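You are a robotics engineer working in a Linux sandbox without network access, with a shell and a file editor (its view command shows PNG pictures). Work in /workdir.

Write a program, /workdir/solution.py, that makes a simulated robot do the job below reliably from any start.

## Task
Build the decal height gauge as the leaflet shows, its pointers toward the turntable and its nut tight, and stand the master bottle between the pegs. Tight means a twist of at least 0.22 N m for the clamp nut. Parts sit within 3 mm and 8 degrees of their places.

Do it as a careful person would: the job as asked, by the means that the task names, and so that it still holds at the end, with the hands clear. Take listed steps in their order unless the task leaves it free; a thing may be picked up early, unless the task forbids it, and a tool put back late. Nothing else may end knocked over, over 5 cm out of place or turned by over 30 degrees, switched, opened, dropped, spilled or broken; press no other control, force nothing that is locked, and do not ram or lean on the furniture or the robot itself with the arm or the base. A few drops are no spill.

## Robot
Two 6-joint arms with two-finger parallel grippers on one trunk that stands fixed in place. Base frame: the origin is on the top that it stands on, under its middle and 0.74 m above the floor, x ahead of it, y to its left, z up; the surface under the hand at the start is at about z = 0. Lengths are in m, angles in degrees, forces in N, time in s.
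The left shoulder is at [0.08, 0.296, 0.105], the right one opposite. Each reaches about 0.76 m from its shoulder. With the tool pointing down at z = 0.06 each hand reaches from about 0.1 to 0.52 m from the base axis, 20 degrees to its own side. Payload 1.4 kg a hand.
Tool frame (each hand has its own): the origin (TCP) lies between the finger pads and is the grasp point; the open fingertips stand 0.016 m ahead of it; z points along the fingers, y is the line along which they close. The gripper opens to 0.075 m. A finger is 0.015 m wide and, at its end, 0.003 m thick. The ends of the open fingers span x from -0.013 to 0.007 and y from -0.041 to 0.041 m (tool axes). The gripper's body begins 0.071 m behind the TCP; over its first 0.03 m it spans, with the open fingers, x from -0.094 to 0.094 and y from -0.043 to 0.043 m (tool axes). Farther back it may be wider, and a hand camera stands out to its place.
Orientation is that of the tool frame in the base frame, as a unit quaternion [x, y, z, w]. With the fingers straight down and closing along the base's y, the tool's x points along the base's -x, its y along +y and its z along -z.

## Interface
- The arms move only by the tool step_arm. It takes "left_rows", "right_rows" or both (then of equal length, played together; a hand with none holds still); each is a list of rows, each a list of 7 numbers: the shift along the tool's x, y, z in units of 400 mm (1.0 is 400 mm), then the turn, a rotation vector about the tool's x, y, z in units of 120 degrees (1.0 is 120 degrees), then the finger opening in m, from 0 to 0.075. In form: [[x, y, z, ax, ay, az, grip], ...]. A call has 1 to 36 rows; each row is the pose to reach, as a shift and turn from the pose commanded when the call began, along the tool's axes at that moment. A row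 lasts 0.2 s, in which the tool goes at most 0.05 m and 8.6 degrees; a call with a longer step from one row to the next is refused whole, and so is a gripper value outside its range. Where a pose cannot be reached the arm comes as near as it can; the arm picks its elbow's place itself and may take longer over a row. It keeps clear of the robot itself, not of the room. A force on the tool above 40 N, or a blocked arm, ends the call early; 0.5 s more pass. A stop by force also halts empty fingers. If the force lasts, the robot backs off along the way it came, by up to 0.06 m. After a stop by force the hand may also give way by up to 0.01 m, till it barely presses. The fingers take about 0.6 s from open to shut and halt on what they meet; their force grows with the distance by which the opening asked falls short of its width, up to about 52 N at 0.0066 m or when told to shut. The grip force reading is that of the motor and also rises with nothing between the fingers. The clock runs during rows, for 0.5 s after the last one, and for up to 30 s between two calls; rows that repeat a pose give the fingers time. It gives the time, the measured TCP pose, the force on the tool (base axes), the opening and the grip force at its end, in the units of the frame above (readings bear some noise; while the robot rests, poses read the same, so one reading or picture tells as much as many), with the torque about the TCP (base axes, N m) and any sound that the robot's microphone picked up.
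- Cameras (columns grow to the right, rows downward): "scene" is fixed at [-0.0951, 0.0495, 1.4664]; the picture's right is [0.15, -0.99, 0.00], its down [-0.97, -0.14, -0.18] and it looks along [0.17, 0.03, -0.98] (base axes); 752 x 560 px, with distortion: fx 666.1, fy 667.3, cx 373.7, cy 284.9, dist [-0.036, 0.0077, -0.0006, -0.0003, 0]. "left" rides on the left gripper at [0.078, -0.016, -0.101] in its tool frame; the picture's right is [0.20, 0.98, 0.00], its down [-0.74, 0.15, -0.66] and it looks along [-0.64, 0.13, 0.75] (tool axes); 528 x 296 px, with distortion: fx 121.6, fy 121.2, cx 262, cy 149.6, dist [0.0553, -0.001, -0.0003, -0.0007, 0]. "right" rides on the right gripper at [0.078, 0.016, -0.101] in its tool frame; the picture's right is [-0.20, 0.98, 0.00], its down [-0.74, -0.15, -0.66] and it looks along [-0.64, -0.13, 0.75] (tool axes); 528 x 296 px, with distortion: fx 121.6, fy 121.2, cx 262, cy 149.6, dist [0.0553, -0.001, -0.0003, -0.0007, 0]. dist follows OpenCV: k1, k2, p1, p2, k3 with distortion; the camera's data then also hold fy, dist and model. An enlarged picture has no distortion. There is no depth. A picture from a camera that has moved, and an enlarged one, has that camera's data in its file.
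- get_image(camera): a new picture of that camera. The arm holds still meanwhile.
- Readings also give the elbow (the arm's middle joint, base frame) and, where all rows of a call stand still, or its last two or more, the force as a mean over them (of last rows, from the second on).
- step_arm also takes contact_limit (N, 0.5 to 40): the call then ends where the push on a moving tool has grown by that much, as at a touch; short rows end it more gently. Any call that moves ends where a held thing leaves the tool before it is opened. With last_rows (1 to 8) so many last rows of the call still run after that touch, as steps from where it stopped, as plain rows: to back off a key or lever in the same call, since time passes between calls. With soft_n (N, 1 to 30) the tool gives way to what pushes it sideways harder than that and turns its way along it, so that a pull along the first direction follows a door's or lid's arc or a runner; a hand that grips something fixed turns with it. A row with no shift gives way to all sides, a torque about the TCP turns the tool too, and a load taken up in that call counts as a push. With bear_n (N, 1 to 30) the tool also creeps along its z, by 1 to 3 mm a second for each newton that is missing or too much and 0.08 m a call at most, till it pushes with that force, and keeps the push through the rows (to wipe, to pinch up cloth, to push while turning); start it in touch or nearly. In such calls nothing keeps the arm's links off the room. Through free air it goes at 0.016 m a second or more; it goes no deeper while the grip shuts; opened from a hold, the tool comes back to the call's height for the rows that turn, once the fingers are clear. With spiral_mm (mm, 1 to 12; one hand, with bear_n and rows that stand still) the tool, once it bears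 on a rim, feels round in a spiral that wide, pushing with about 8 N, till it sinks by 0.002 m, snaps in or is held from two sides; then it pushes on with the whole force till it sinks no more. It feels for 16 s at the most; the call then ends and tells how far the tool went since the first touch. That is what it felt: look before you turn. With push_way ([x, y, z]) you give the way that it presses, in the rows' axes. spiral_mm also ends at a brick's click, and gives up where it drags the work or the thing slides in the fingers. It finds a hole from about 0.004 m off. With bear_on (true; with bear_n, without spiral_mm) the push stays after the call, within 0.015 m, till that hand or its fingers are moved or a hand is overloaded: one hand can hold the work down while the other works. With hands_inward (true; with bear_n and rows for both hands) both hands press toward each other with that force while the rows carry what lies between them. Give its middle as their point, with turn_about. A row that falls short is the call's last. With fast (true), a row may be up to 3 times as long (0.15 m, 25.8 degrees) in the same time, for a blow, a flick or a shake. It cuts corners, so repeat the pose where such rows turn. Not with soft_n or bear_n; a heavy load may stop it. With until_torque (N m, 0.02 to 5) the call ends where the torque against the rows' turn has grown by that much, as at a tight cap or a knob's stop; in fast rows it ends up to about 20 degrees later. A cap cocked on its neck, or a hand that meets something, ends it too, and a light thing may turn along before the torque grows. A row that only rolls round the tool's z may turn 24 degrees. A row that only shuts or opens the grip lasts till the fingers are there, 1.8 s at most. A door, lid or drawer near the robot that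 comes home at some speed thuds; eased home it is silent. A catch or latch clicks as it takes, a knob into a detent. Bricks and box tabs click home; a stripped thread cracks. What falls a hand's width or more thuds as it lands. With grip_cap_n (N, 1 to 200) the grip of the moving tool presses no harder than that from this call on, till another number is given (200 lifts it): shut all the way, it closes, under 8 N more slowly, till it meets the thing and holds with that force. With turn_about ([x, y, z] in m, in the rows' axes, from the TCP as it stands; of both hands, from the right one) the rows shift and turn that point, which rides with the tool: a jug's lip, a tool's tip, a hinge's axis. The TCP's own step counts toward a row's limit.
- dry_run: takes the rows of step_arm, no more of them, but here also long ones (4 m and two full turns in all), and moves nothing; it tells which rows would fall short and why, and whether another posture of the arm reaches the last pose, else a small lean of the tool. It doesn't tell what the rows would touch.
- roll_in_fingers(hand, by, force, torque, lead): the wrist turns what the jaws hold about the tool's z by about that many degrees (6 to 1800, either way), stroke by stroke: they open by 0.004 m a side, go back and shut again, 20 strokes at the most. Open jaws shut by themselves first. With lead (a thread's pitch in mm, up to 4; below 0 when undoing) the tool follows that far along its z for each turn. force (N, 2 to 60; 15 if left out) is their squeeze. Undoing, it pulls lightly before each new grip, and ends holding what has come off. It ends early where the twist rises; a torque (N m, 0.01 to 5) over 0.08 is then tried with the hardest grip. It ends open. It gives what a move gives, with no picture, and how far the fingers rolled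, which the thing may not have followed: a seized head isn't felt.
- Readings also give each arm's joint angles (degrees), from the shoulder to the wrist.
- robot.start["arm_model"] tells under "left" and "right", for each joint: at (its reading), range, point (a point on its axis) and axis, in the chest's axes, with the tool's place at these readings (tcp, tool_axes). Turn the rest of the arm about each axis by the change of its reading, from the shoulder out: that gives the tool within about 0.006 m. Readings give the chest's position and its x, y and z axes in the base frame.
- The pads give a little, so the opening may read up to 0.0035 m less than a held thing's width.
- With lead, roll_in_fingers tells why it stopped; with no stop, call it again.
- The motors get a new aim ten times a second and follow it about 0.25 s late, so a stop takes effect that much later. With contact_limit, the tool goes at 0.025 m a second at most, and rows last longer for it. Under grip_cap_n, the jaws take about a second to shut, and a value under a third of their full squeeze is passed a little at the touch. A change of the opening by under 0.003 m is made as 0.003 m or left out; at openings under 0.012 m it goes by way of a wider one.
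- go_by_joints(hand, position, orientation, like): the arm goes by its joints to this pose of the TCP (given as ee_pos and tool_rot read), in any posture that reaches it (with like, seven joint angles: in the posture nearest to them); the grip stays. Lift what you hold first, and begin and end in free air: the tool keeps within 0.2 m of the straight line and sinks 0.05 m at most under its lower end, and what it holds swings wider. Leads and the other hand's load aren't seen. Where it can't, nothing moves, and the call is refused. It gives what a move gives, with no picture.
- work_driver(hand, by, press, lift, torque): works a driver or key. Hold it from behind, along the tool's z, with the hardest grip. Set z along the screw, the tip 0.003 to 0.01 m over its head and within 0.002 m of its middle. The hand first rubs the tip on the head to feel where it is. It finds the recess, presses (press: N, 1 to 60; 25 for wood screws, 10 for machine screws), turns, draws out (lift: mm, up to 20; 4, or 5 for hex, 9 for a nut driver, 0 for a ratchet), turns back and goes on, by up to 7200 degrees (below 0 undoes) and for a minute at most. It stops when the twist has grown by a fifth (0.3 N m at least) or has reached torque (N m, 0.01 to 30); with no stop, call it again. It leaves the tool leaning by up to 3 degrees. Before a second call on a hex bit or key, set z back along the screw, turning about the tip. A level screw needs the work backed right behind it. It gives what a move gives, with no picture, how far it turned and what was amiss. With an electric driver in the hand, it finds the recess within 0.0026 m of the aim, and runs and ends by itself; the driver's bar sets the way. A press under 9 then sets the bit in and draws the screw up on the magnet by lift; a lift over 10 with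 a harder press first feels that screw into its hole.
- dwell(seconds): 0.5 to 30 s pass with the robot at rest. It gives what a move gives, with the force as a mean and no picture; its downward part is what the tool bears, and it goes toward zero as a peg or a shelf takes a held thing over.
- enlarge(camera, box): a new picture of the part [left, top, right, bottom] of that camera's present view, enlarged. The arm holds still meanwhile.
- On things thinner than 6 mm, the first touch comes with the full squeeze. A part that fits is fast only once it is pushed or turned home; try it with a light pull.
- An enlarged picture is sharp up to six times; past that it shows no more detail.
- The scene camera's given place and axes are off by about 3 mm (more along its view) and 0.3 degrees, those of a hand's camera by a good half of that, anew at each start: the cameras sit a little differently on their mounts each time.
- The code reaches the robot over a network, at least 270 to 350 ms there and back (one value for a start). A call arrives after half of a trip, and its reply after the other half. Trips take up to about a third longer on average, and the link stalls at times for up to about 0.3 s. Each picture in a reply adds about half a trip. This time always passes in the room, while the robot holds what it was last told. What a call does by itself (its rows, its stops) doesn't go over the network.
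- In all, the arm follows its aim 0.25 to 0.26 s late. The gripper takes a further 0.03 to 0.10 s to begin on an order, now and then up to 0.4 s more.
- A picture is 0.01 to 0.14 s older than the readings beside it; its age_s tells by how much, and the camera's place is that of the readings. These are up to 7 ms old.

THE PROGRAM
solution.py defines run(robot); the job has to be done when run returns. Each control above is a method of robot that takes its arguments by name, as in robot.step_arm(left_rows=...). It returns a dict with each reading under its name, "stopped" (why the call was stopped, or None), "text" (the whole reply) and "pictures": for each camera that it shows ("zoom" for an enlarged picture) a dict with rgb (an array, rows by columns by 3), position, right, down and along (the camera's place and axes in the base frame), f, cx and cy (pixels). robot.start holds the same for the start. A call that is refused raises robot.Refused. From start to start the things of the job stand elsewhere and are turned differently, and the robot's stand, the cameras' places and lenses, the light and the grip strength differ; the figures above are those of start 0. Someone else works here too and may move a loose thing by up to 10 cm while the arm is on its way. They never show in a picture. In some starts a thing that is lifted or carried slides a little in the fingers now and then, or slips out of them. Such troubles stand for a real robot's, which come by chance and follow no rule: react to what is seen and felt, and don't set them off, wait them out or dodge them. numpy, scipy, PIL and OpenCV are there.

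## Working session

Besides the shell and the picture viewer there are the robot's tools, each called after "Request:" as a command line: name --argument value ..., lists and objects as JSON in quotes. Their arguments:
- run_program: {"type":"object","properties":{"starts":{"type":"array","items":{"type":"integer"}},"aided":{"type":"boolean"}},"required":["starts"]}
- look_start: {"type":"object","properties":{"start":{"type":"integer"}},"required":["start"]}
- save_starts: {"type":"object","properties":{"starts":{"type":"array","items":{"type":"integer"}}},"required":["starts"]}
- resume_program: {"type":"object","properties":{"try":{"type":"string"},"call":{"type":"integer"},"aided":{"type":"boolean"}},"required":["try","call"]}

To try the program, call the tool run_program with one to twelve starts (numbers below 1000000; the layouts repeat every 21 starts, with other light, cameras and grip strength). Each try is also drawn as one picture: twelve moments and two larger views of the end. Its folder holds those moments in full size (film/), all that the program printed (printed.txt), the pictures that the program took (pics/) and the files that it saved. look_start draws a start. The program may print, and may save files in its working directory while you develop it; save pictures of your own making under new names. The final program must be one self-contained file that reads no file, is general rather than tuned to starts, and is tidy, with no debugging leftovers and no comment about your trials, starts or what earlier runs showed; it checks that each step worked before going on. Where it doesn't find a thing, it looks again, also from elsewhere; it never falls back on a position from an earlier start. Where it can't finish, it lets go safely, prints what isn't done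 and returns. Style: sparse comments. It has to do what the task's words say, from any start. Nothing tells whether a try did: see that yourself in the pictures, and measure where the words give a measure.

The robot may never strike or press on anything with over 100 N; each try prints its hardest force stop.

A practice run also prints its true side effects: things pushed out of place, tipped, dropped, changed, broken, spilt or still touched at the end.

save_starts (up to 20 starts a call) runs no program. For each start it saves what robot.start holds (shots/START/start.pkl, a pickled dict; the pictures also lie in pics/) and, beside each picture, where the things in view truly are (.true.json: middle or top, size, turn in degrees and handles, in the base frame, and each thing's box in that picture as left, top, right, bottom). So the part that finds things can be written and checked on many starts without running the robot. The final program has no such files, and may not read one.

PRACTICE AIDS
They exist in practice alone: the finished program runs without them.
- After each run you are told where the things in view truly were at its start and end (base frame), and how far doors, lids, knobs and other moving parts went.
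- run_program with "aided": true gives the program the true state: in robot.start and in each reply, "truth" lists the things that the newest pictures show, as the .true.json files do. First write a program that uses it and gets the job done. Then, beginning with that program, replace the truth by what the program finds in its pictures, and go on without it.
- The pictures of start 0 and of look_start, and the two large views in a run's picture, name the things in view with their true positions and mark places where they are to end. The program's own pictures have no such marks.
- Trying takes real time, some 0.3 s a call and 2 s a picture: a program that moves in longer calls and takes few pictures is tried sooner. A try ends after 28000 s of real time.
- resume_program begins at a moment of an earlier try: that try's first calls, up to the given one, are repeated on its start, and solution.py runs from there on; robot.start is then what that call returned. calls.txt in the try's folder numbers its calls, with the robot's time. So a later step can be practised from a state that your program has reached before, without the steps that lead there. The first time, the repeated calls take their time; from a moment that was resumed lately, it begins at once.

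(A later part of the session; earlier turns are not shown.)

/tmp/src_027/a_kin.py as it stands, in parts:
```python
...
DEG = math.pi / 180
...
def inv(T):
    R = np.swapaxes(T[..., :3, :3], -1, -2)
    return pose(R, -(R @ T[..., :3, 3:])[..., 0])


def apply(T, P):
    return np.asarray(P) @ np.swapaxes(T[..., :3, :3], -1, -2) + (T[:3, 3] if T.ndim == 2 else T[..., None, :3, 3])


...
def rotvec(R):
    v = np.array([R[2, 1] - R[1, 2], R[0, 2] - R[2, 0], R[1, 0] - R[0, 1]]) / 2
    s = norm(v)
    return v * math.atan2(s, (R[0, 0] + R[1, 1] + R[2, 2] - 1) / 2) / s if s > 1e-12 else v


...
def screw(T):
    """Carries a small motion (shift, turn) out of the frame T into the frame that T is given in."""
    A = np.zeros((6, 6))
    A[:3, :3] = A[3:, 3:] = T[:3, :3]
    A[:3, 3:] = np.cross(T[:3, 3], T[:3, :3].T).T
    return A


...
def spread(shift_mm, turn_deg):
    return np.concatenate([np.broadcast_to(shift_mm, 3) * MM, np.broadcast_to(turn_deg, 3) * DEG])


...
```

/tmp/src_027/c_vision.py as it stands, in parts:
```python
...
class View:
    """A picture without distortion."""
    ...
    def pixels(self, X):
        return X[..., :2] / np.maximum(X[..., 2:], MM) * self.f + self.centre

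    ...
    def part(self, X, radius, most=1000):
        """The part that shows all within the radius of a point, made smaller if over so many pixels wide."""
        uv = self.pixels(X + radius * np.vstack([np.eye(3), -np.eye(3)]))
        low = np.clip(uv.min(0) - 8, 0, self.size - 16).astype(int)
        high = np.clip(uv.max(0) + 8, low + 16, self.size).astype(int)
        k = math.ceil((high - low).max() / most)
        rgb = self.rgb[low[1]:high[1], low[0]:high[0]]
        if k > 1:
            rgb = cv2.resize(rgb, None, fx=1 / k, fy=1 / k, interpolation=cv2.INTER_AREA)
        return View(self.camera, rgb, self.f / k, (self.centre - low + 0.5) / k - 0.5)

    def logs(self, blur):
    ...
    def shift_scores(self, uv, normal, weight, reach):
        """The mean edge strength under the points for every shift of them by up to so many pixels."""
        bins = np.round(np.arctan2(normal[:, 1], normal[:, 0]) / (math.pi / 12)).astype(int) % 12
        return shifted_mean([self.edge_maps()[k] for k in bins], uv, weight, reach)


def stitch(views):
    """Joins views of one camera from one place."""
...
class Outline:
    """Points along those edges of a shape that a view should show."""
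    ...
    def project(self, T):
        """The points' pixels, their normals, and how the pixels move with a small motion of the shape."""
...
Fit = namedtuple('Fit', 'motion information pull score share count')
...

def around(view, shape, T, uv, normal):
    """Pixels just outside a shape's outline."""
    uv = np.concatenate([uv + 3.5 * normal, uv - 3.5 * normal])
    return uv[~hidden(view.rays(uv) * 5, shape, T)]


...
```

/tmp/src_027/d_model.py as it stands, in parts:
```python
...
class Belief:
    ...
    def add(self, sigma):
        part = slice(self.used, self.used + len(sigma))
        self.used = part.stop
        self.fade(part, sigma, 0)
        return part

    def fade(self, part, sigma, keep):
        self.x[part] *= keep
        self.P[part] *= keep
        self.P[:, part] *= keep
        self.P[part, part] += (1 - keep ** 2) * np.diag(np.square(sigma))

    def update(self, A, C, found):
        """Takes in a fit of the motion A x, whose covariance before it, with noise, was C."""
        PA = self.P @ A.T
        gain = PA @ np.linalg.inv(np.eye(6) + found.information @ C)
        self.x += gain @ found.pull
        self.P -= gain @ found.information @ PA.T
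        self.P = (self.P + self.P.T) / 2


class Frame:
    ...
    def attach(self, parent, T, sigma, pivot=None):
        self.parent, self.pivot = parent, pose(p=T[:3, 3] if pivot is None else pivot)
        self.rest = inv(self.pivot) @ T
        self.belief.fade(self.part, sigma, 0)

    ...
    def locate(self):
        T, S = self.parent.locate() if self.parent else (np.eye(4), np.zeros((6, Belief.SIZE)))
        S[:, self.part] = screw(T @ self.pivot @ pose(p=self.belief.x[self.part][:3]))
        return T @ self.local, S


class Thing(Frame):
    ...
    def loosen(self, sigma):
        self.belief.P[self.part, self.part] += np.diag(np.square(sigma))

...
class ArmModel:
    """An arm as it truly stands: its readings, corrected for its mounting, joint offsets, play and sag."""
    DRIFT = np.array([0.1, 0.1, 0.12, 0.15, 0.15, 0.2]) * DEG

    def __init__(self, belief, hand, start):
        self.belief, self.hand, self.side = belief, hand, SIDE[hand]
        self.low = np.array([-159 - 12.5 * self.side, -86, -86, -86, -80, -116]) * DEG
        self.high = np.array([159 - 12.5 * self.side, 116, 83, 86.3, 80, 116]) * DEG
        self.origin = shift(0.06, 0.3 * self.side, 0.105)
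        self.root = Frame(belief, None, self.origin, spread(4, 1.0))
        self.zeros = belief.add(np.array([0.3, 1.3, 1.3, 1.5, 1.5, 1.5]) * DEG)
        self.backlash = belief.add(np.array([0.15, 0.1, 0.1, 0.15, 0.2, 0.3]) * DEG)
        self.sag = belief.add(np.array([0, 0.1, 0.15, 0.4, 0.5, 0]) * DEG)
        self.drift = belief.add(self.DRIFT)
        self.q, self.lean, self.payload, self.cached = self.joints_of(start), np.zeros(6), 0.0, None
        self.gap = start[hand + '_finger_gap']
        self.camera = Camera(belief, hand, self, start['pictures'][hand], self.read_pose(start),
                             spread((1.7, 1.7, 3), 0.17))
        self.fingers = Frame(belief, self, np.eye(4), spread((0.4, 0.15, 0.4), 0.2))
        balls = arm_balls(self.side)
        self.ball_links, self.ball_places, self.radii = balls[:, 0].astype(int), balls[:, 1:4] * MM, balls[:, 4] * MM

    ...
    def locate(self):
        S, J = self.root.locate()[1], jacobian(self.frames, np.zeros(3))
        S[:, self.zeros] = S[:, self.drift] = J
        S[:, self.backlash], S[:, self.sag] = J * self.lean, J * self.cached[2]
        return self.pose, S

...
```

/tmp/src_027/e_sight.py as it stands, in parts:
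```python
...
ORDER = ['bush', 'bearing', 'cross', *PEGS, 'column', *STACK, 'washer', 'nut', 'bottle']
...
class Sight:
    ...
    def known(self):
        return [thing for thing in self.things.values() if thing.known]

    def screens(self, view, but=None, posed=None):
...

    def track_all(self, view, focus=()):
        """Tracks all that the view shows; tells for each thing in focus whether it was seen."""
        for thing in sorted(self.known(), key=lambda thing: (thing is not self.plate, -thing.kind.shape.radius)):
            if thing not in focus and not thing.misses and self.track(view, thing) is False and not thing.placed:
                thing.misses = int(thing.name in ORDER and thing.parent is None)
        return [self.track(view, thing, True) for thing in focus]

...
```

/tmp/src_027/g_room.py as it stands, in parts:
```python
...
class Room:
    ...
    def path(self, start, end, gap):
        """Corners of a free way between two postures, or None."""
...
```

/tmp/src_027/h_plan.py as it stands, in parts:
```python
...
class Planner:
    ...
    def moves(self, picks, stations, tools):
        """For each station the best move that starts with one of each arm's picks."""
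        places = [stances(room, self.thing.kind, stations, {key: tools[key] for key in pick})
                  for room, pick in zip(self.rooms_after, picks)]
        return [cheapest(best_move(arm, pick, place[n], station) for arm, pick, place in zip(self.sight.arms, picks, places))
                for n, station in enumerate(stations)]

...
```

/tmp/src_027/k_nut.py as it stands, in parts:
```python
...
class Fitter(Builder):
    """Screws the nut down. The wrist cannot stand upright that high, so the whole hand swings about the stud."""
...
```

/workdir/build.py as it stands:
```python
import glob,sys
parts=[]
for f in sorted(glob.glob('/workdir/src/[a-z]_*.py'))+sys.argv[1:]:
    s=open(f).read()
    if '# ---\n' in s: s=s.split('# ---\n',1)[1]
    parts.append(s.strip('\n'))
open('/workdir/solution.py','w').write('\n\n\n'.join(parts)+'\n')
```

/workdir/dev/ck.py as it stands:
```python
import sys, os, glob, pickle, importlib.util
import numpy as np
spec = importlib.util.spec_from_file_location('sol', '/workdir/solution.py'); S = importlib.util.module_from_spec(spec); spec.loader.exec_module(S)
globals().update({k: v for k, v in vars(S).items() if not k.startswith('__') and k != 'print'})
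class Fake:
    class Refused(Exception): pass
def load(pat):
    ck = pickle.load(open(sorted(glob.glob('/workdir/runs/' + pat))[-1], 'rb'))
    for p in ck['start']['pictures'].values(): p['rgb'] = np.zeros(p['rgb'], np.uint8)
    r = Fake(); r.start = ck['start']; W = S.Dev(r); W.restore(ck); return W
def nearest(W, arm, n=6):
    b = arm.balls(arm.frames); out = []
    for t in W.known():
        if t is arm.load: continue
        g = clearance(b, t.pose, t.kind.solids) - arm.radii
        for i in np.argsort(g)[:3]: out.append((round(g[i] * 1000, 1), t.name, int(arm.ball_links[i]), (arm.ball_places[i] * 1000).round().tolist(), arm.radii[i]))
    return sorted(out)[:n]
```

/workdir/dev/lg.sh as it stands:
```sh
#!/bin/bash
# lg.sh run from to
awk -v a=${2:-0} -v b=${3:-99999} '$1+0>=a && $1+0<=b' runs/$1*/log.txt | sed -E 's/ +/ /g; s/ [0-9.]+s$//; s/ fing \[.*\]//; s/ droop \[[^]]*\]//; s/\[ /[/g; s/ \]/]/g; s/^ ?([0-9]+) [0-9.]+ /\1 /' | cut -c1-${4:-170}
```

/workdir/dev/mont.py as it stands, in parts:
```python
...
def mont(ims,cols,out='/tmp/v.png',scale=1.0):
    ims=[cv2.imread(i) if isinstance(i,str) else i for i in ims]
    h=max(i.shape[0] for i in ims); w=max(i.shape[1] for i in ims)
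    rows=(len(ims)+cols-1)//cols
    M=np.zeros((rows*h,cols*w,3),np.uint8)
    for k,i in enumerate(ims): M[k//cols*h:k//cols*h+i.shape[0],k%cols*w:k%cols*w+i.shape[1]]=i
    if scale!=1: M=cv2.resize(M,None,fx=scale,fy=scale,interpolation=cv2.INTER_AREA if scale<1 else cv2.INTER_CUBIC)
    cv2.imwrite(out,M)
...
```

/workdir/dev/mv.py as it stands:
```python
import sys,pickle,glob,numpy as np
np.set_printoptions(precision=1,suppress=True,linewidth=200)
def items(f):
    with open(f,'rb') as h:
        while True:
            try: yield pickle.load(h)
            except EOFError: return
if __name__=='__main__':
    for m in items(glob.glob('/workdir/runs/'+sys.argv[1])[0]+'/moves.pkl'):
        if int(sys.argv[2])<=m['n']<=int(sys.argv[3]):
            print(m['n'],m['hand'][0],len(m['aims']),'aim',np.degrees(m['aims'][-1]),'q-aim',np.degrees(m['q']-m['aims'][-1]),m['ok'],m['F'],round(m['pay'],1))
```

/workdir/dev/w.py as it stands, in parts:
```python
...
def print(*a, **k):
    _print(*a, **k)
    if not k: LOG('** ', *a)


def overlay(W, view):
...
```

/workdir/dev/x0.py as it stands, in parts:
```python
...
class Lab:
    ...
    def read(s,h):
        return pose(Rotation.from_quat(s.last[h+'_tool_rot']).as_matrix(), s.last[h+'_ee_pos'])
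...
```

```bash
cd /workdir; dev/lg.sh 027_start6 425 540 250; nproc; free -g
```

```text
425 glide err [0.5 0.6 -0.6] 0.1 pay 0.2 F [-0.8, 1.1, -0.8]
426 travel left [-29.6 -6.7 -6.3 73.2 -11.2 14.2]
427 see left z1.7 plate 0.96/0.2; column 0.85/0.5 e=[8. 4.8 -0.1]y0.1t0; green pointer 0.83/0.8 e=[7. 5.4 0.9]y0.6t0
428 glide err [-1.2 -0.2 -0.4] 0.3 pay 0.2 F [-0.5, -0.8, -0.2]
429 see left z3.3 column 0.71/0.2 e=[8. 4.8 -0.]y0.1t0; green pointer 0.92/0.8 e=[7. 4.7 0.9]y1.0t0
430 glide err [-0.2 -0.7 -0.6] 0.2 pay 0.2 F [-1.4, 0.4, -1.7]
431 see left z3.3 column 0.75/0.2 e=[8. 4.8 -0.]y0.2t0; green pointer 0.91/0.8 e=[6.5 4.6 0.6]y0.1t0
432 sink to 120.0: from [-0.4 -0.4 129.6] [-0.1 -0.3 -0.] got [-0.8 -0.4 121.] [0. 0. -0.1] True F [-1.4, -0.3, -1.1]
433 sink to 93.0: from [-0.8 -0.4 121.] [0. 0. -0.1] got [-0.3 -0. 94.1] [-0.1 -0.1 -0.1] True F [-0.3, -0.6, 0.5]
434 sink to 30.5: from [-0.3 -0. 94.1] [-0.1 -0.1 -0.1] got [-0.4 -0.1 29.1] [0.2 0.1 -0.1] True F [-0.5, -0.4, -0.5]
436 see left z3.1 plate 0.87/0.1; green pointer 0.79/0.9 e=[8.6 4.4 -0.3]y1.8t0
438 see left z2.9 plate 0.84/0.2; green pointer 0.86/0.8 e=[8.1 4.7 -0.2]y1.2t0
438 == orange spacer
439 see scene z2.8
440 see scene z2.9 plate 0.83/0.3
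440 planned in
440 pick orange spacer left grip 0 tilt 47 slant 0 cost 1.2 short 0 
441 travel left [-85.9 10.6 21.6 17.8 -25.5 24.3]
442 see left z1.6 orange spacer 0.83/1.0 e=[9.8 1.9 0.2]t0
443 see left z3.4 orange spacer 0.90/1.0 e=[9.8 1.9 0.2]t0
444 glide err [-0.4 -8.7 13.8] 2.8 pay 0.0 F [-0.9, 1.9, 2.5]
445 see left z4.0 orange spacer 0.06/1.0 e=[16.8 1.9 0.2]t18
446 glide err [-3.4 -12.4 17.9] 3.8 pay 0.0 F [0.3, -0.8, 4.1]
447 glide err [-3.5 -13.1 17.9] 4.0 pay 0.0 F [-1.1, 1.2, 2.3]
448 glide err [-3.8 -13.4 17.6] 4.2 pay 0.0 F [-0.4, -1.1, 4.4]
450 ** the fingers did not close on the orange spacer
452 see scene z2.8
453 see scene z2.9 plate 0.89/0.5
453 planned in
453 pick orange spacer left grip 0 tilt 35 slant 0 cost 2.5 short 13 
454 travel left [-86.7 20.7 4.1 42.1 -26.3 41.5]
455 see left z1.8 orange spacer 0.88/1.0 e=[8.3 0.4 -0.1]t0
456 see left z3.9 orange spacer 0.92/1.0 e=[8.1 0.1 -0.1]t0
457 glide err [1.7 4.6 -6.8] 1.4 pay 0.0 F [-0.1, -0.4, 0.8]
458 see left z4.4 orange spacer 0.93/1.0 e=[8.1 0.7 0.1]t0
459 glide err [1.8 3.1 -5.8] 1.3 pay 0.0 F [-0.1, 0.1, 0.1]
460 glide err [0.3 3.4 -5.] 1.0 pay 0.0 F [-0.4, 1.1, -1.2]
461 glide err [2.1 2.7 -3.7] 0.8 pay 0.0 F [-0.1, 0.3, 0.1]
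462 held gap 24.8 off [-4.8 -0. -1.3] [-0. -0.7 0.]
463 glide err [0.1 1.6 -4.8] 0.8 pay 0.3 F [1.4, -2.0, 0.2]
464 travel left [-33.9 -2. -13.8 76.5 0.3 -2.5]
465 see left z1.6 plate 0.93/0.2; column 0.74/0.5 e=[7.9 4.8 -0.]y0.9t0; orange spacer 0.83/0.9 e=[8.1 4.3 0.2]t1
466 glide err [-0.9 1.7 -4.2] 0.9 pay 0.4 F [-0.9, 0.1, -1.1]
467 see left z4.3 column 0.65/0.2 e=[8. 4.8 -0.]y0.9t0; orange spacer 0.87/0.7 e=[7.8 4.5 0.7]t1
468 glide err [-0.1 -0.2 -1.2] 0.3 pay 0.4 F [0.6, -0.4, 0.8]
469 see left z4.3 column 0.67/0.2 e=[8. 4.8 -0.]y0.8t0; orange spacer 0.85/0.5 e=[8.8 3.8 -0.2]t0
470 sink to 108.0: from [0.1 -0.1 116.8] [0.1 -0.2 0.] got [0.2 0.4 108.5] [-0. -0.1 -0.] True F [1.4, -0.6, 1.3]
471 sink to 81.0: from [0.2 0.4 108.5] [-0. -0.1 -0.] got [1.1 -0.9 81.6] [-0.2 -0. 0.] True F [-0.5, -0.5, 0.1]
472 sink to 13.1: from [1.1 -0.9 81.6] [-0.2 -0. 0.] got [0.9 -0.7 13.3] [-0.1 0.1 0.1] True F [-1.3, 1.5, -2.8]
474 see left z3.7 plate 0.90/0.0; orange spacer 0.88/0.8 e=[8.6 3.9 -0.5]t0
476 see left z3.6 plate 0.88/0.2; orange spacer 0.92/0.8 e=[8. 4.4 -0.3]t0
476 == orange pointer
477 see scene z2.9 plate 0.79/0.5
478 see scene z2.9 plate 0.84/0.3
478 planned in
478 pick orange pointer left grip 0 tilt 0 slant 0 cost 5.4 short 0 relay
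479 travel left [-52.4 -0. 33. 60.4 -1.4 14.8]
480 see left z1.9 plate 0.68/0.4; orange pointer 0.86/1.0 e=[7. 2.9 0.]y0.9t0
481 see left z3.1 plate 0.67/0.2; orange pointer 0.90/1.0 e=[7. 2.9 0.]y0.9t0
482 glide err [0.6 1.2 0.1] 0.2 pay 0.0 F [0.3, -0.2, 0.6]
483 see left z3.2 plate 0.68/0.2; orange pointer 0.87/1.0 e=[7. 2.9 0.]y0.9t0
484 glide err [0.6 1. -0.4] 0.2 pay 0.0 F [0.2, 0.6, -0.9]
485 held gap 28.9 off [-0.8 0. -0.3] [0. -0.2 0.]
486 glide err [0.5 -0.2 -0.4] 0.1 pay 0.2 F [0.1, 1.3, -0.7]
487 travel left [-60.6 20.3 9.8 62.2 -2.3 -89.]
488 see left z1.7 orange pointer 0.83/0.8 e=[9.4 3.3 1.1]y0.6t1
489 glide err [0.7 -0.3 -0.5] 0.3 pay 0.2 F [1.1, -0.3, -0.2]
490 see left z3.0 orange pointer 0.87/0.8 e=[9.5 1.8 0.7]y1.0t1
491 sink to -1.5: from [1.2 -0.5 3.7] [0. -0.3 0.] got [-0.7 0.1 0.6] [-0.2 0.2 0.] True F [-0.1, -0.1, 0.6]
493 see left z2.6 orange pointer 0.89/1.0 e=[8.7 2.8 0.]y1.0t0
495 see scene z3.0 plate 0.81/0.5
496 see scene z2.9 plate 0.89/0.5
496 planned in
497 travel left [11.4 5.5 -4.2 48.8 -1.4 -0.2]
497 pick orange pointer right grip 0 tilt 47 slant 0 cost 2.3 short 0 
498 travel right [78.5 -13.9 53.7 16.1 -32.4 37.2]
499 see right z1.7 plate 0.46/0.7; holder 0.08/0.6; orange pointer 0.42/1.0 e=[-0.5 8.8 -0.9]y-7.9t0; purple pointer 0.21/1.0; nut 0.31/1.0; bottle 0.16/0.8
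500 see right z2.8 plate 0.37/0.7; holder 0.12/0.6; peg 2 0.24/0.7; orange pointer 0.32/1.0 e=[-0.6 8.8 -0.9]y-8.0t0; nut 0.23/1.0
501 see scene z3.4 plate 0.87/0.1; orange pointer 0.28/0.8
502 see right z1.3 plate 0.51/0.7; leaflet 0.25/0.6; holder 0.09/0.6
503 see scene z4.0 plate 0.81/0.1
504 see right z1.3 plate 0.54/0.7; leaflet 0.23/0.6; holder 0.19/0.6
504 found nut [231. -128.6 20.] up -1.0
505 see scene z2.5 plate 0.89/0.6
505 found bottle [527.1 131.2 0.] up 1.0
506 see scene z3.4 plate 0.85/0.4
506 found orange pointer [187.7 -31.6 0.] up 1.0
507 see scene z3.0 plate 0.86/0.4
508 see scene z2.9 plate 0.90/0.5
508 planned in
508 pick orange pointer right grip 0 tilt 47 slant 0 cost 2.3 short 0 
509 travel right [79.7 -13.8 54. 12.4 -33.8 41.2]
510 see right z1.7 plate 0.38/0.8; holder 0.27/0.8; orange pointer 0.27/1.0 e=[8.1 3.2 0.]y0.5t0; bottle 0.16/0.9
511 see right z2.7 plate 0.22/0.8; holder 0.22/0.8; peg 2 0.03/0.7; orange pointer 0.17/1.0 e=[8.1 3.3 0.]y0.5t0
512 see scene z3.4 plate 0.84/0.4
513 see right z1.3 plate 0.36/0.8; holder 0.29/0.7
513 found orange pointer [184.2 -26.5 0.] up 1.0
514 see scene z2.5 plate 0.89/0.6
514 found bottle [527.1 131.1 0.] up 1.0
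515 see scene z3.0 plate 0.86/0.4; orange pointer 0.33/0.7
516 see scene z2.9 plate 0.89/0.5
516 planned in
516 pick orange pointer right grip 0 tilt 47 slant 0 cost 2.3 short 0 
517 travel right [81.6 -10.5 52.6 14.4 -37.2 48.1]
518 see right z1.7 plate 0.48/0.8; holder 0.07/0.6; yellow spacer 0.34/0.6; orange pointer 0.47/1.0 e=[4. 3.3 -0.7]y-2.8t0; bottle 0.08/0.6
519 see right z2.8 plate 0.39/0.8; holder 0.14/0.6; peg 2 0.23/0.7; orange pointer 0.34/1.0 e=[4.1 3.1 -0.7]y-2.7t0
520 !! step_arm None ["right hand out of reach, approached as far as the arm can: row 1 (row 1: the arm would meet the robot's body; short by 0.005 m and 0.0 degrees)"]
520 glide err [0.1 3.6 18.8] 1.1 pay 0.0 F [1.1, -3.9, 0.0]
521 see right z3.1 plate 0.40/0.8; holder 0.29/0.7; peg 2 0.20/0.7; yellow spacer 0.29/0.6; orange pointer 0.43/1.0 e=[2.9 2.6 -1.]y-3.2t0
522 !! step_arm None ["right hand out of reach, approached as far as the arm can: row 3 (row 3: the arm would meet the robot's body; short by 0.003 m and 1.0 degrees)"]
522 glide err [0.8 3.4 21.7] 0.4 pay 0.0 F [1.2, -1.2, 0.9]
522 ** the hand met something beside the orange pointer
524 see scene z3.0 plate 0.88/0.4; nut 0.05/0.7
525 see scene z2.9 plate 0.89/0.5
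525 planned in
527 travel right [-3. -23.2 -4.5 52.6 -0.6 3.5]
527 pick orange pointer left grip 3 tilt 35 slant 0 cost 5.1 short 0 
529 travel left [-70. -3.5 42.1 19.9 0.1 -3.7]
530 see left z1.8 plate 0.80/0.0; orange pointer 0.90/1.0 e=[9. 1.6 -0.7]y0.7t0; nut 0.21/1.0
531 see left z2.9 orange pointer 0.92/1.0 e=[8.8 2.1 -0.6]y0.7t0
532 see scene z4.0 plate 0.80/0.1
532 found nut [241.1 -112.2 0.] up 1.0
533 see scene z3.0 plate 0.87/0.5
534 see scene z2.9 plate 0.90/0.5
534 planned in
535 travel left [12.8 -21.1 0.5 81. -0.9 -0.2]
535 pick orange pointer right grip 0 tilt 47 slant 0 cost 4.0 short 0 
536 travel right [79. -14.4 54.5 12.2 -32.9 41.4]
537 see right z1.7 plate 0.41/0.8; holder 0.27/0.7; orange pointer 0.21/1.0 e=[8.4 2.9 -0.3]y0.7t0; nut 0.30/1.0; bottle 0.06/0.9
538 see right z2.7 plate 0.35/0.8; holder 0.23/0.7; peg 2 0.38/0.7; orange pointer 0.12/1.0 e=[8.4 2.8 -0.3]y0.7t0; nut 0.20/1.0
539 see scene z3.4 plate 0.86/0.4
539 found orange pointer [188. -31.8 0.] up 1.0
540 see scene z4.0 plate 0.82/0.1
2
               total        used        free      shared  buff/cache   available
Mem:               3           0           3           0           0           3
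Swap:              0           0           0
```

```bash
cd /workdir; cat dev/mont.py; python dev/mont.py 2 1 runs/027_start6/ov/0442.jpg runs/027_start6/ov/0443.jpg runs/027_start6/ov/0445.jpg runs/027_start6/ov/0440.jpg; cat dev/near.py; python build.py dev/w.py; python dev/near.py 027_start6 'ck_0438*' 444 'orange spacer'
```

```text
import sys,cv2,numpy as np
def mont(ims,cols,out='/tmp/v.png',scale=1.0):
    ims=[cv2.imread(i) if isinstance(i,str) else i for i in ims]
    h=max(i.shape[0] for i in ims); w=max(i.shape[1] for i in ims)
    rows=(len(ims)+cols-1)//cols
    M=np.zeros((rows*h,cols*w,3),np.uint8)
    for k,i in enumerate(ims): M[k//cols*h:k//cols*h+i.shape[0],k%cols*w:k%cols*w+i.shape[1]]=i
    if scale!=1: M=cv2.resize(M,None,fx=scale,fy=scale,interpolation=cv2.INTER_AREA if scale<1 else cv2.INTER_CUBIC)
    cv2.imwrite(out,M)
if __name__=='__main__':
    mont(sys.argv[3:],int(sys.argv[1]),scale=float(sys.argv[2]))
from ck import *
from mv import items
# near.py RUN ckglob call thing
run, ckg, n, name = sys.argv[1:5]; W = load(run + '/' + ckg); t = W.things[name]
for m in items('/workdir/runs/' + run + '/moves.pkl'):
    if m['n'] == int(n):
        a = W.arms[m['hand'] == 'right']
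        for q in [m['q0'], *(m['aims'] + a.droop)][:int(sys.argv[5]) if len(sys.argv) > 5 else 99]:
            F = a.root.pose @ links(q + a.offsets(q, 0)); b = a.balls(F); g = clearance(b, t.pose, t.kind.solids) - a.radii
            f = FINGER_POINTS + [0, 0.006, 0]; f = apply(F[5], np.vstack([f, f * [1, -1, 1]]))
            print(apply(F[5], PAD) * 1000, f'ball {g.min() * 1000:.0f}', a.ball_links[g.argmin()], a.ball_places[g.argmin()] * 1000, f'finger {clearance(f, t.pose, t.kind.solids).min() * 1000:.0f}')
[  34.3 -143.5   79.9] ball 84 5 [ -1.   0. -71.] finger 22
[  28.7 -139.6   67.6] ball 73 5 [ -1.   0. -71.] finger 10
[  30.7 -143.2   52.7] ball 60 5 [ -1.   0. -71.] finger -5
[  30.9 -143.7   46. ] ball 54 5 [ -1.   0. -71.] finger -9
[  29.1 -141.4   47.9] ball 56 5 [ -1.   0. -71.] finger -7
[  29.2 -142.    41.4] ball 51 5 [ -1.   0. -71.] finger -7
[  31.4 -145.1   31.6] ball 43 5 [ -1.   0. -71.] finger -11
[  31.3 -145.    31.8] ball 43 5 [ -1.   0. -71.] finger -10
[  29.1 -141.8   42. ] ball 51 5 [ -1.   0. -71.] finger -7
[  29.2 -141.9   41.7] ball 51 5 [ -1.   0. -71.] finger -7
[  31.2 -144.8   32.6] ball 44 5 [ -1.   0. -71.] finger -10
[  31.1 -144.7   32.9] ball 44 5 [ -1.   0. -71.] finger -10
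[  29.3 -142.2   40.9] ball 51 5 [ -1.   0. -71.] finger -7
[  29.4 -142.2   40.6] ball 50 5 [ -1.   0. -71.] finger -8
[  30.9 -144.4   33.7] ball 45 5 [ -1.   0. -71.] finger -10
[  30.9 -144.3   34. ] ball 45 5 [ -1.   0. -71.] finger -10
[  29.6 -142.5   39.8] ball 50 5 [ -1.   0. -71.] finger -8
[  29.6 -142.6   39.6] ball 49 5 [ -1.   0. -71.] finger -8
[  30.7 -144.1   34.8] ball 46 5 [ -1.   0. -71.] finger -10
[  30.6 -144.    35. ] ball 46 5 [ -1.   0. -71.] finger -9
[  30.2 -143.4   37. ] ball 47 5 [ -1.   0. -71.] finger -9
```

View /tmp/v.png

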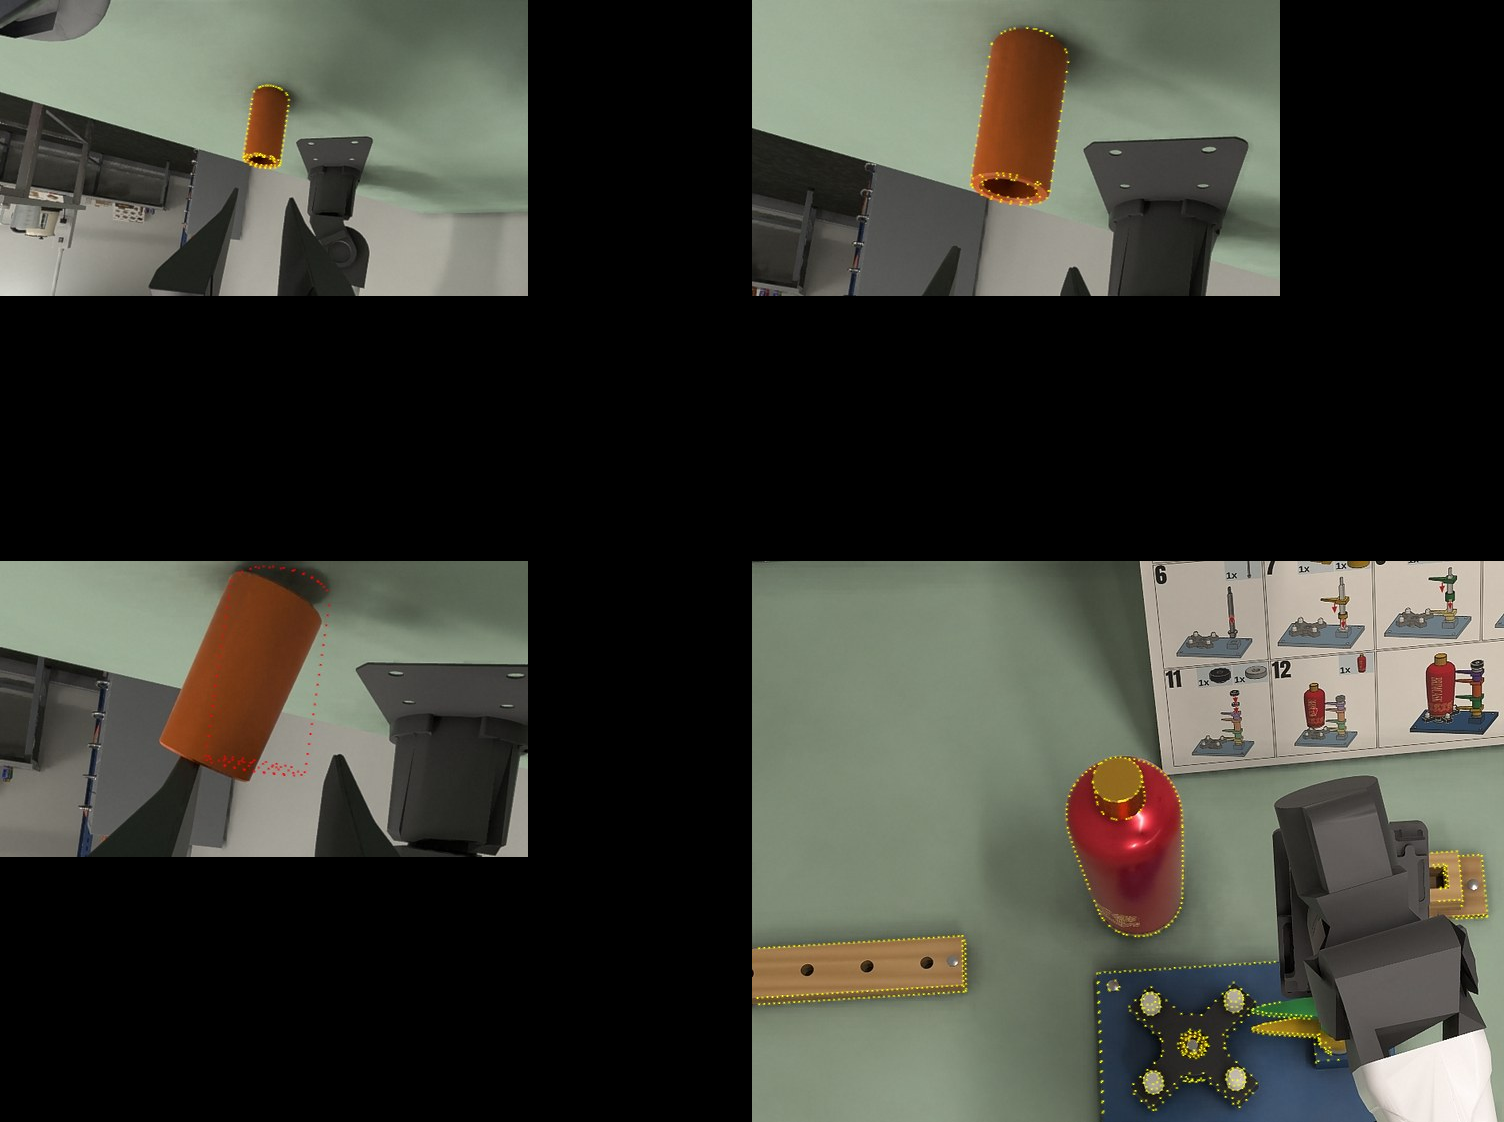

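```bash
cd /workdir; cat dev/mv.py | head -20; python - <<'E'
import re
p='src/c_vision.py'; s=open(p).read()
s=s.replace('''        k = math.ceil((high - low).max() / most)
        rgb = self.rgb[low[1]:high[1], low[0]:high[0]]
        if k > 1:
            rgb = cv2.resize(rgb, None, fx=1 / k, fy=1 / k, interpolation=cv2.INTER_AREA)
        return View(self.camera, rgb, self.f / k, (self.centre - low + 0.5) / k - 0.5)
''','''        part = View(self.camera, self.rgb[low[1]:high[1], low[0]:high[0]], self.f, self.centre - low)
        return part.shrunk(math.ceil((high - low).max() / most))

    def shrunk(self, k):
        if k <= 1:
            return self
        rgb = cv2.resize(self.rgb, None, fx=1 / k, fy=1 / k, interpolation=cv2.INTER_AREA)
        return View(self.camera, rgb, self.f / k, (self.centre + 0.5) / k - 0.5)
''')
s=s.replace('''def around(view, shape, T, uv, normal):''','''class Patches:
    """Bits of several outlines, to find the one motion in the camera's frame that lays them all on the picture's edges."""
    REACH, CELL = 70, 60

    def __init__(self, view, outlines):
        self.view, self.information = view, np.zeros((6, 6))
        points, maps, owners = [], [], []
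        for owner, (outline, T) in enumerate(outlines):
            uv, normal, F = outline.project(T)
            J, cells = (normal[:, None] @ F)[:, 0] @ screw(inv(T)), uv // self.CELL @ [1, 1000]
            for k in (cells == cell for cell in np.unique(cells)):
                worth = min(outline.weight[k].sum() / 5, 6)
                if worth > 1:
                    scores = view.shift_scores(uv[k], normal[k], outline.weight[k], self.REACH)
                    maps.append(worth * np.mean([cv2.dilate(scores, np.ones((n, n))) for n in (3, 5, 11)], 0))
                    points.append(apply(T, outline.P[k]).mean(0))
                    owners.append(owner)
                    self.information += J[k].T @ J[k] * worth / k.sum() / 6 ** 2
        self.X, self.maps, self.owners = np.array(points, np.float32), np.array(maps), np.array(owners)

    def scores(self, motions):
        """For each motion, the score of each patch."""
        X, motions = self.X, motions.astype(np.float32)[..., None, :]
        shifts = self.view.pixels(X + motions[..., :3] + np.cross(motions[..., 3:], X)) - self.view.pixels(X)
        u, v = np.moveaxis(np.clip(shifts + self.REACH + 0.5, 0, 2 * self.REACH).astype(int), -1, 0)
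        return self.maps[np.arange(len(X)), v, u]

    def best(self, C, dice):
        """The best of the motions of covariance C, and its score less its unlikeliness."""
        L, tries = np.linalg.cholesky(C + 1e-10 * np.eye(6)), dice.normal(0, 1.3, (30000, 6))
        for step in (0.5, 0.35, 0.25, 0.18, 0.12, 0.08, 0.05, 0.03, 0):
            totals = self.scores(tries @ L.T).sum(1) - np.square(tries).sum(1) / 2
            kept = tries[np.argsort(-totals)[:150]]
            tries = np.vstack([kept, np.repeat(kept, 25, 0) + dice.normal(0, step, (25 * len(kept), 6))])
        return L @ kept[0], totals.max()


def around(view, shape, T, uv, normal):''')
open(p,'w').write(s)

p='src/d_model.py'; s=open(p).read()
s=s.replace('''    DRIFT = np.array([0.1, 0.1, 0.12, 0.15, 0.15, 0.2]) * DEG
''','''    ZEROS = np.array([0.6, 1.5, 1.5, 2.0, 2.0, 2.0]) * DEG
    DRIFT = np.array([0.1, 0.1, 0.12, 0.15, 0.15, 0.2]) * DEG
''')
s=s.replace("belief.add(np.array([0.3, 1.3, 1.3, 1.5, 1.5, 1.5]) * DEG)","belief.add(self.ZEROS)")
s=s.replace('''    def update(self, A, C, found):''','''    def loosen(self, part, sigma):
        self.P[part, part] += np.diag(np.square(sigma))

    def update(self, A, C, found):''')
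s=s.replace('''        self.belief.P[self.part, self.part] += np.diag(np.square(sigma))''','''        self.belief.loosen(self.part, sigma)''')
open(p,'w').write(s)

p='src/e_sight.py'; s=open(p).read()
s=s.replace('''    def track_all(self, view, focus=()):
        """Tracks all that the view shows; tells for each thing in focus whether it was seen."""
''','''    def register(self, view, arm):
        """Corrects an arm whose camera is degrees off, too far for single things to be tracked."""
        view, (eye, S) = view.shrunk(view.f / 240), view.camera.locate()
        things = [thing for thing in self.known() if not thing.misses and thing is not arm.load]
        poses = inv(eye) @ np.array([thing.pose for thing in things])
        patches = Patches(view, [(Outline(view, thing.kind.shape, T, self.screens(view, thing)), T)
                                 for thing, T in zip(things, poses)])
        if len(patches.X) < 3:
            return
        A = screw(inv(eye)) @ (self.plate.locate()[1] - S)
        C = A @ self.belief.P @ A.T
        wide = C + (A[:, arm.zeros] * np.square(arm.ZEROS)) @ A[:, arm.zeros].T
        (motion, score), (other, wide_score) = patches.best(C, self.dice), patches.best(wide, self.dice)
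        gains = np.bincount(patches.owners, patches.scores(other) - patches.scores(motion), len(things))
        gains[[thing.name in ORDER for thing in things]] = np.minimum(gains, 2.5)[[thing.name in ORDER for thing in things]]
        self.last = dict(n=len(patches.X), score=score, wide=wide_score, gain=gains.sum(), worth=patches.maps.max((1, 2)).sum(), motion=motion, other=other)
        if min(wide_score - score, gains.sum()) > 6:
            self.belief.loosen(arm.zeros, arm.ZEROS)
            motion, C = other, wide
        if np.trace(C[3:, 3:]) > DEG ** 2:
            self.belief.update(A, C, Fit(motion, patches.information, patches.information @ motion, 1, 1, 1))

    def track_all(self, view, focus=()):
        """Tracks all that the view shows; tells for each thing in focus whether it was seen."""
        if view.camera.parent and view.f < 2.9 * view.camera.focal[0] and self.plate.known:
            self.register(view, view.camera.parent)
''')
open(p,'w').write(s)
E
cat > dev/reg.py <<'E'
from ck import *
from mv import items
import cv2, time, copy
def views(run):
    d=f'/workdir/runs/{run}'; pics=sorted(glob.glob(d+'/pics/*_zoom.png')); out={e['n']:e for e in items(d+'/views.pkl')}
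    for e in out.values(): e['pngs']=pics[max(e['k']-9,0):e['k']]
    return out
def mkview(W,e):
    cam={'scene':W.scene,'left':W.arms[0].camera,'right':W.arms[1].camera}[e['cam']]
    import json
    def one(p):
        j=json.load(open(p[:-4]+'.json')); return View(cam,cv2.imread(p)[...,::-1].copy(),j['f'],(j['cx'],j['cy']))
    v=one(e['pngs'][-1])
    if np.abs(v.centre-e['centre']).max()>1: v=stitch([one(p) for p in e['pngs']])
    return v
def state(run,n):
    """the state at view n: things from the view record, arms from the moves, calibration from the next checkpoint"""
    cks=sorted(glob.glob(f'/workdir/runs/{run}/ck_*')); ck=[c for c in cks if int(c.split('ck_')[1][:4])>=n][0]
    W=load(run+'/'+os.path.basename(ck)); e=V[run][n]
    for t in W.things.values():
        t.known=t.name in e['poses']; t.misses=0
        if t.known and t is not W.plate: t.attach(W.plate, inv(e['poses']['plate'])@e['poses'][t.name], spread((1,1,0.3),(0.2,0.2,0.5)))
    for a,(T,g) in zip(W.arms,e['arms']):
        ms=[m for m in M[run] if m['hand']==a.hand and m['n']<=n]; a.q=ms[-1]['q']; a.gap=g; a.lean=np.zeros(6); a.load=None
    return W,e
V,M={}, {}
def prep(run): V[run]=views(run); M[run]=list(items(f'/workdir/runs/{run}/moves.pkl'))
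def reset(W,a,z=0):
    b=W.belief; x=b.x.copy()
    for part,sig in ((a.zeros,a.ZEROS),(a.root.part,spread(4,1.0))): b.fade(part,sig,0)
    return x
class Sp: n=0; t=0; k=0; truth=None
S.SPY=Sp; S.LOG=lambda *a: None
if __name__=='__main__':
    from mont import mont
    ims=[]
    for run,n in [(a.split(':')[0],int(a.split(':')[1])) for a in sys.argv[1:]]:
        prep(run); W,e=state(run,n); v=mkview(W,e); a=v.camera.parent; reset(W,a); e0=a.camera.pose
        t0=time.time(); Fitter.track_all(W,v); d=inv(e0)@a.camera.pose
        print(run,n,f'{time.time()-t0:.1f}s',getattr(W,'last',None) and {k:np.round(x*(1 if np.ndim(x)==0 else np.array([1000]*3+[57.3]*3)),1) for k,x in W.last.items()},d[:3,3]*1000,rotvec(d[:3,:3])/DEG,{t.name:round(v.cache[t.name].score,2) for t in W.known() if v.cache.get(t.name)},W.belief.x[a.zeros]/DEG)
        ims.append(overlay(W,v))
    mont(ims,1)
E
python build.py dev/w.py; cd dev; OMP_NUM_THREADS=1 python reg.py 027_start18:51 027_start18:71 027_start18:85 027_start6:499 027_start6:510
```

```text
import sys,pickle,glob,numpy as np
np.set_printoptions(precision=1,suppress=True,linewidth=200)
def items(f):
    with open(f,'rb') as h:
        while True:
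            try: yield pickle.load(h)
            except EOFError: return
if __name__=='__main__':
    for m in items(glob.glob('/workdir/runs/'+sys.argv[1])[0]+'/moves.pkl'):
        if int(sys.argv[2])<=m['n']<=int(sys.argv[3]):
            print(m['n'],m['hand'][0],len(m['aims']),'aim',np.degrees(m['aims'][-1]),'q-aim',np.degrees(m['q']-m['aims'][-1]),m['ok'],m['F'],round(m['pay'],1))
027_start18 51 0.5s {'n': np.int64(48), 'score': np.float64(106.1), 'wide': np.float64(108.2), 'gain': np.float64(0.0), 'worth': np.float64(122.1), 'motion': array([18. , -0.4, -3.3, -2.8,  0.1,  5.2]), 'other': array([16.9, -0.6, -3.2, -2.8,  0.2,  5.3])} [-16.2  -0.6   1.8] [ 2.7 -0.2 -5.5] {'plate': 0.72, 'leaflet': 0.72, 'holder': 0.68, 'yellow spacer': 0.79, 'yellow pointer': 0.68, 'green spacer': 0.67, 'green pointer': 0.94, 'orange spacer': 0.68, 'purple pointer': 0.7, 'bottle': 0.63} [ 0.5  0.6  0.9  2.4 -0.7 -4. ]
027_start18 71 0.5s {'n': np.int64(54), 'score': np.float64(139.1), 'wide': np.float64(140.3), 'gain': np.float64(-0.1), 'worth': np.float64(155.8), 'motion': array([-12.1, -12.5,  -0.9,   1.4,   2.2,  -5.6]), 'other': array([-11.8, -10.6,  -0.7,   1.6,   2.2,  -5.5])} [11.4 11.4  2.9] [-1.5 -2.2  5.4] {'plate': 0.85, 'rack': 0.73, 'holder': 0.76, 'bush': 0.74, 'bearing': 0.64, 'cross': 0.73, 'peg 1': 0.7, 'peg 4': 0.71, 'yellow pointer': 0.7, 'green spacer': 0.75, 'green pointer': 0.45, 'orange spacer': 0.85, 'purple pointer': 0.72, 'nut': 0.59, 'bottle': 0.71} [-0.2 -1.3  0.  -0.9 -1.   3.5]
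027_start18 85 0.2s {'n': np.int64(24), 'score': np.float64(50.8), 'wide': np.float64(52.4), 'gain': np.float64(0.1), 'worth': np.float64(65.5), 'motion': array([15.9,  7.5,  8.9, -4.4, -0.9,  5.8]), 'other': array([16.8,  7.4, 10.1, -4.3, -1.2,  6. ])} [-17.4  -7.2  -9.8] [ 4.   1.2 -5.6] {'plate': 0.39, 'bush': 0.64, 'bearing': 0.51, 'cross': 0.32, 'bottle': 0.86} [ 0.1  1.1  1.1  2.1 -0.7 -3.3]
027_start6 499 0.3s {'n': np.int64(34), 'score': np.float64(68.1), 'wide': np.float64(70.6), 'gain': np.float64(0.1), 'worth': np.float64(96.3), 'motion': array([ 8.6,  2.2, -7.7,  1.1, -2.3,  7.1]), 'other': array([ 7.9,  2.2, -7.4,  1.1, -2.4,  7.3])} [-8.1 -2.3  9. ] [-1.2  1.9 -7.6] {'plate': 0.61, 'leaflet': 0.71, 'holder': 0.68, 'cross': 0.73, 'orange pointer': 0.4, 'purple pointer': 0.26, 'nut': 0.59, 'bottle': 0.19} [ 0.1  1.8 -1.2  1.5 -2.7 -4.7]
027_start6 510 0.3s {'n': np.int64(33), 'score': np.float64(63.5), 'wide': np.float64(65.8), 'gain': np.float64(0.2), 'worth': np.float64(91.5), 'motion': array([16.7, -2.9,  6. ,  0.3, -3.5,  6.5]), 'other': array([17.2, -2. ,  1.2,  0.4, -4. ,  6.6])} [-20.3   3.9  -3.7] [ 0.   4.2 -7. ] {'plate': 0.54, 'leaflet': 0.67, 'holder': 0.46, 'cross': 0.39, 'orange pointer': 0.44, 'nut': 0.28, 'bottle': 0.85} [ 0.3 -0.2  0.1  2.2 -0.8 -5.9]
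```

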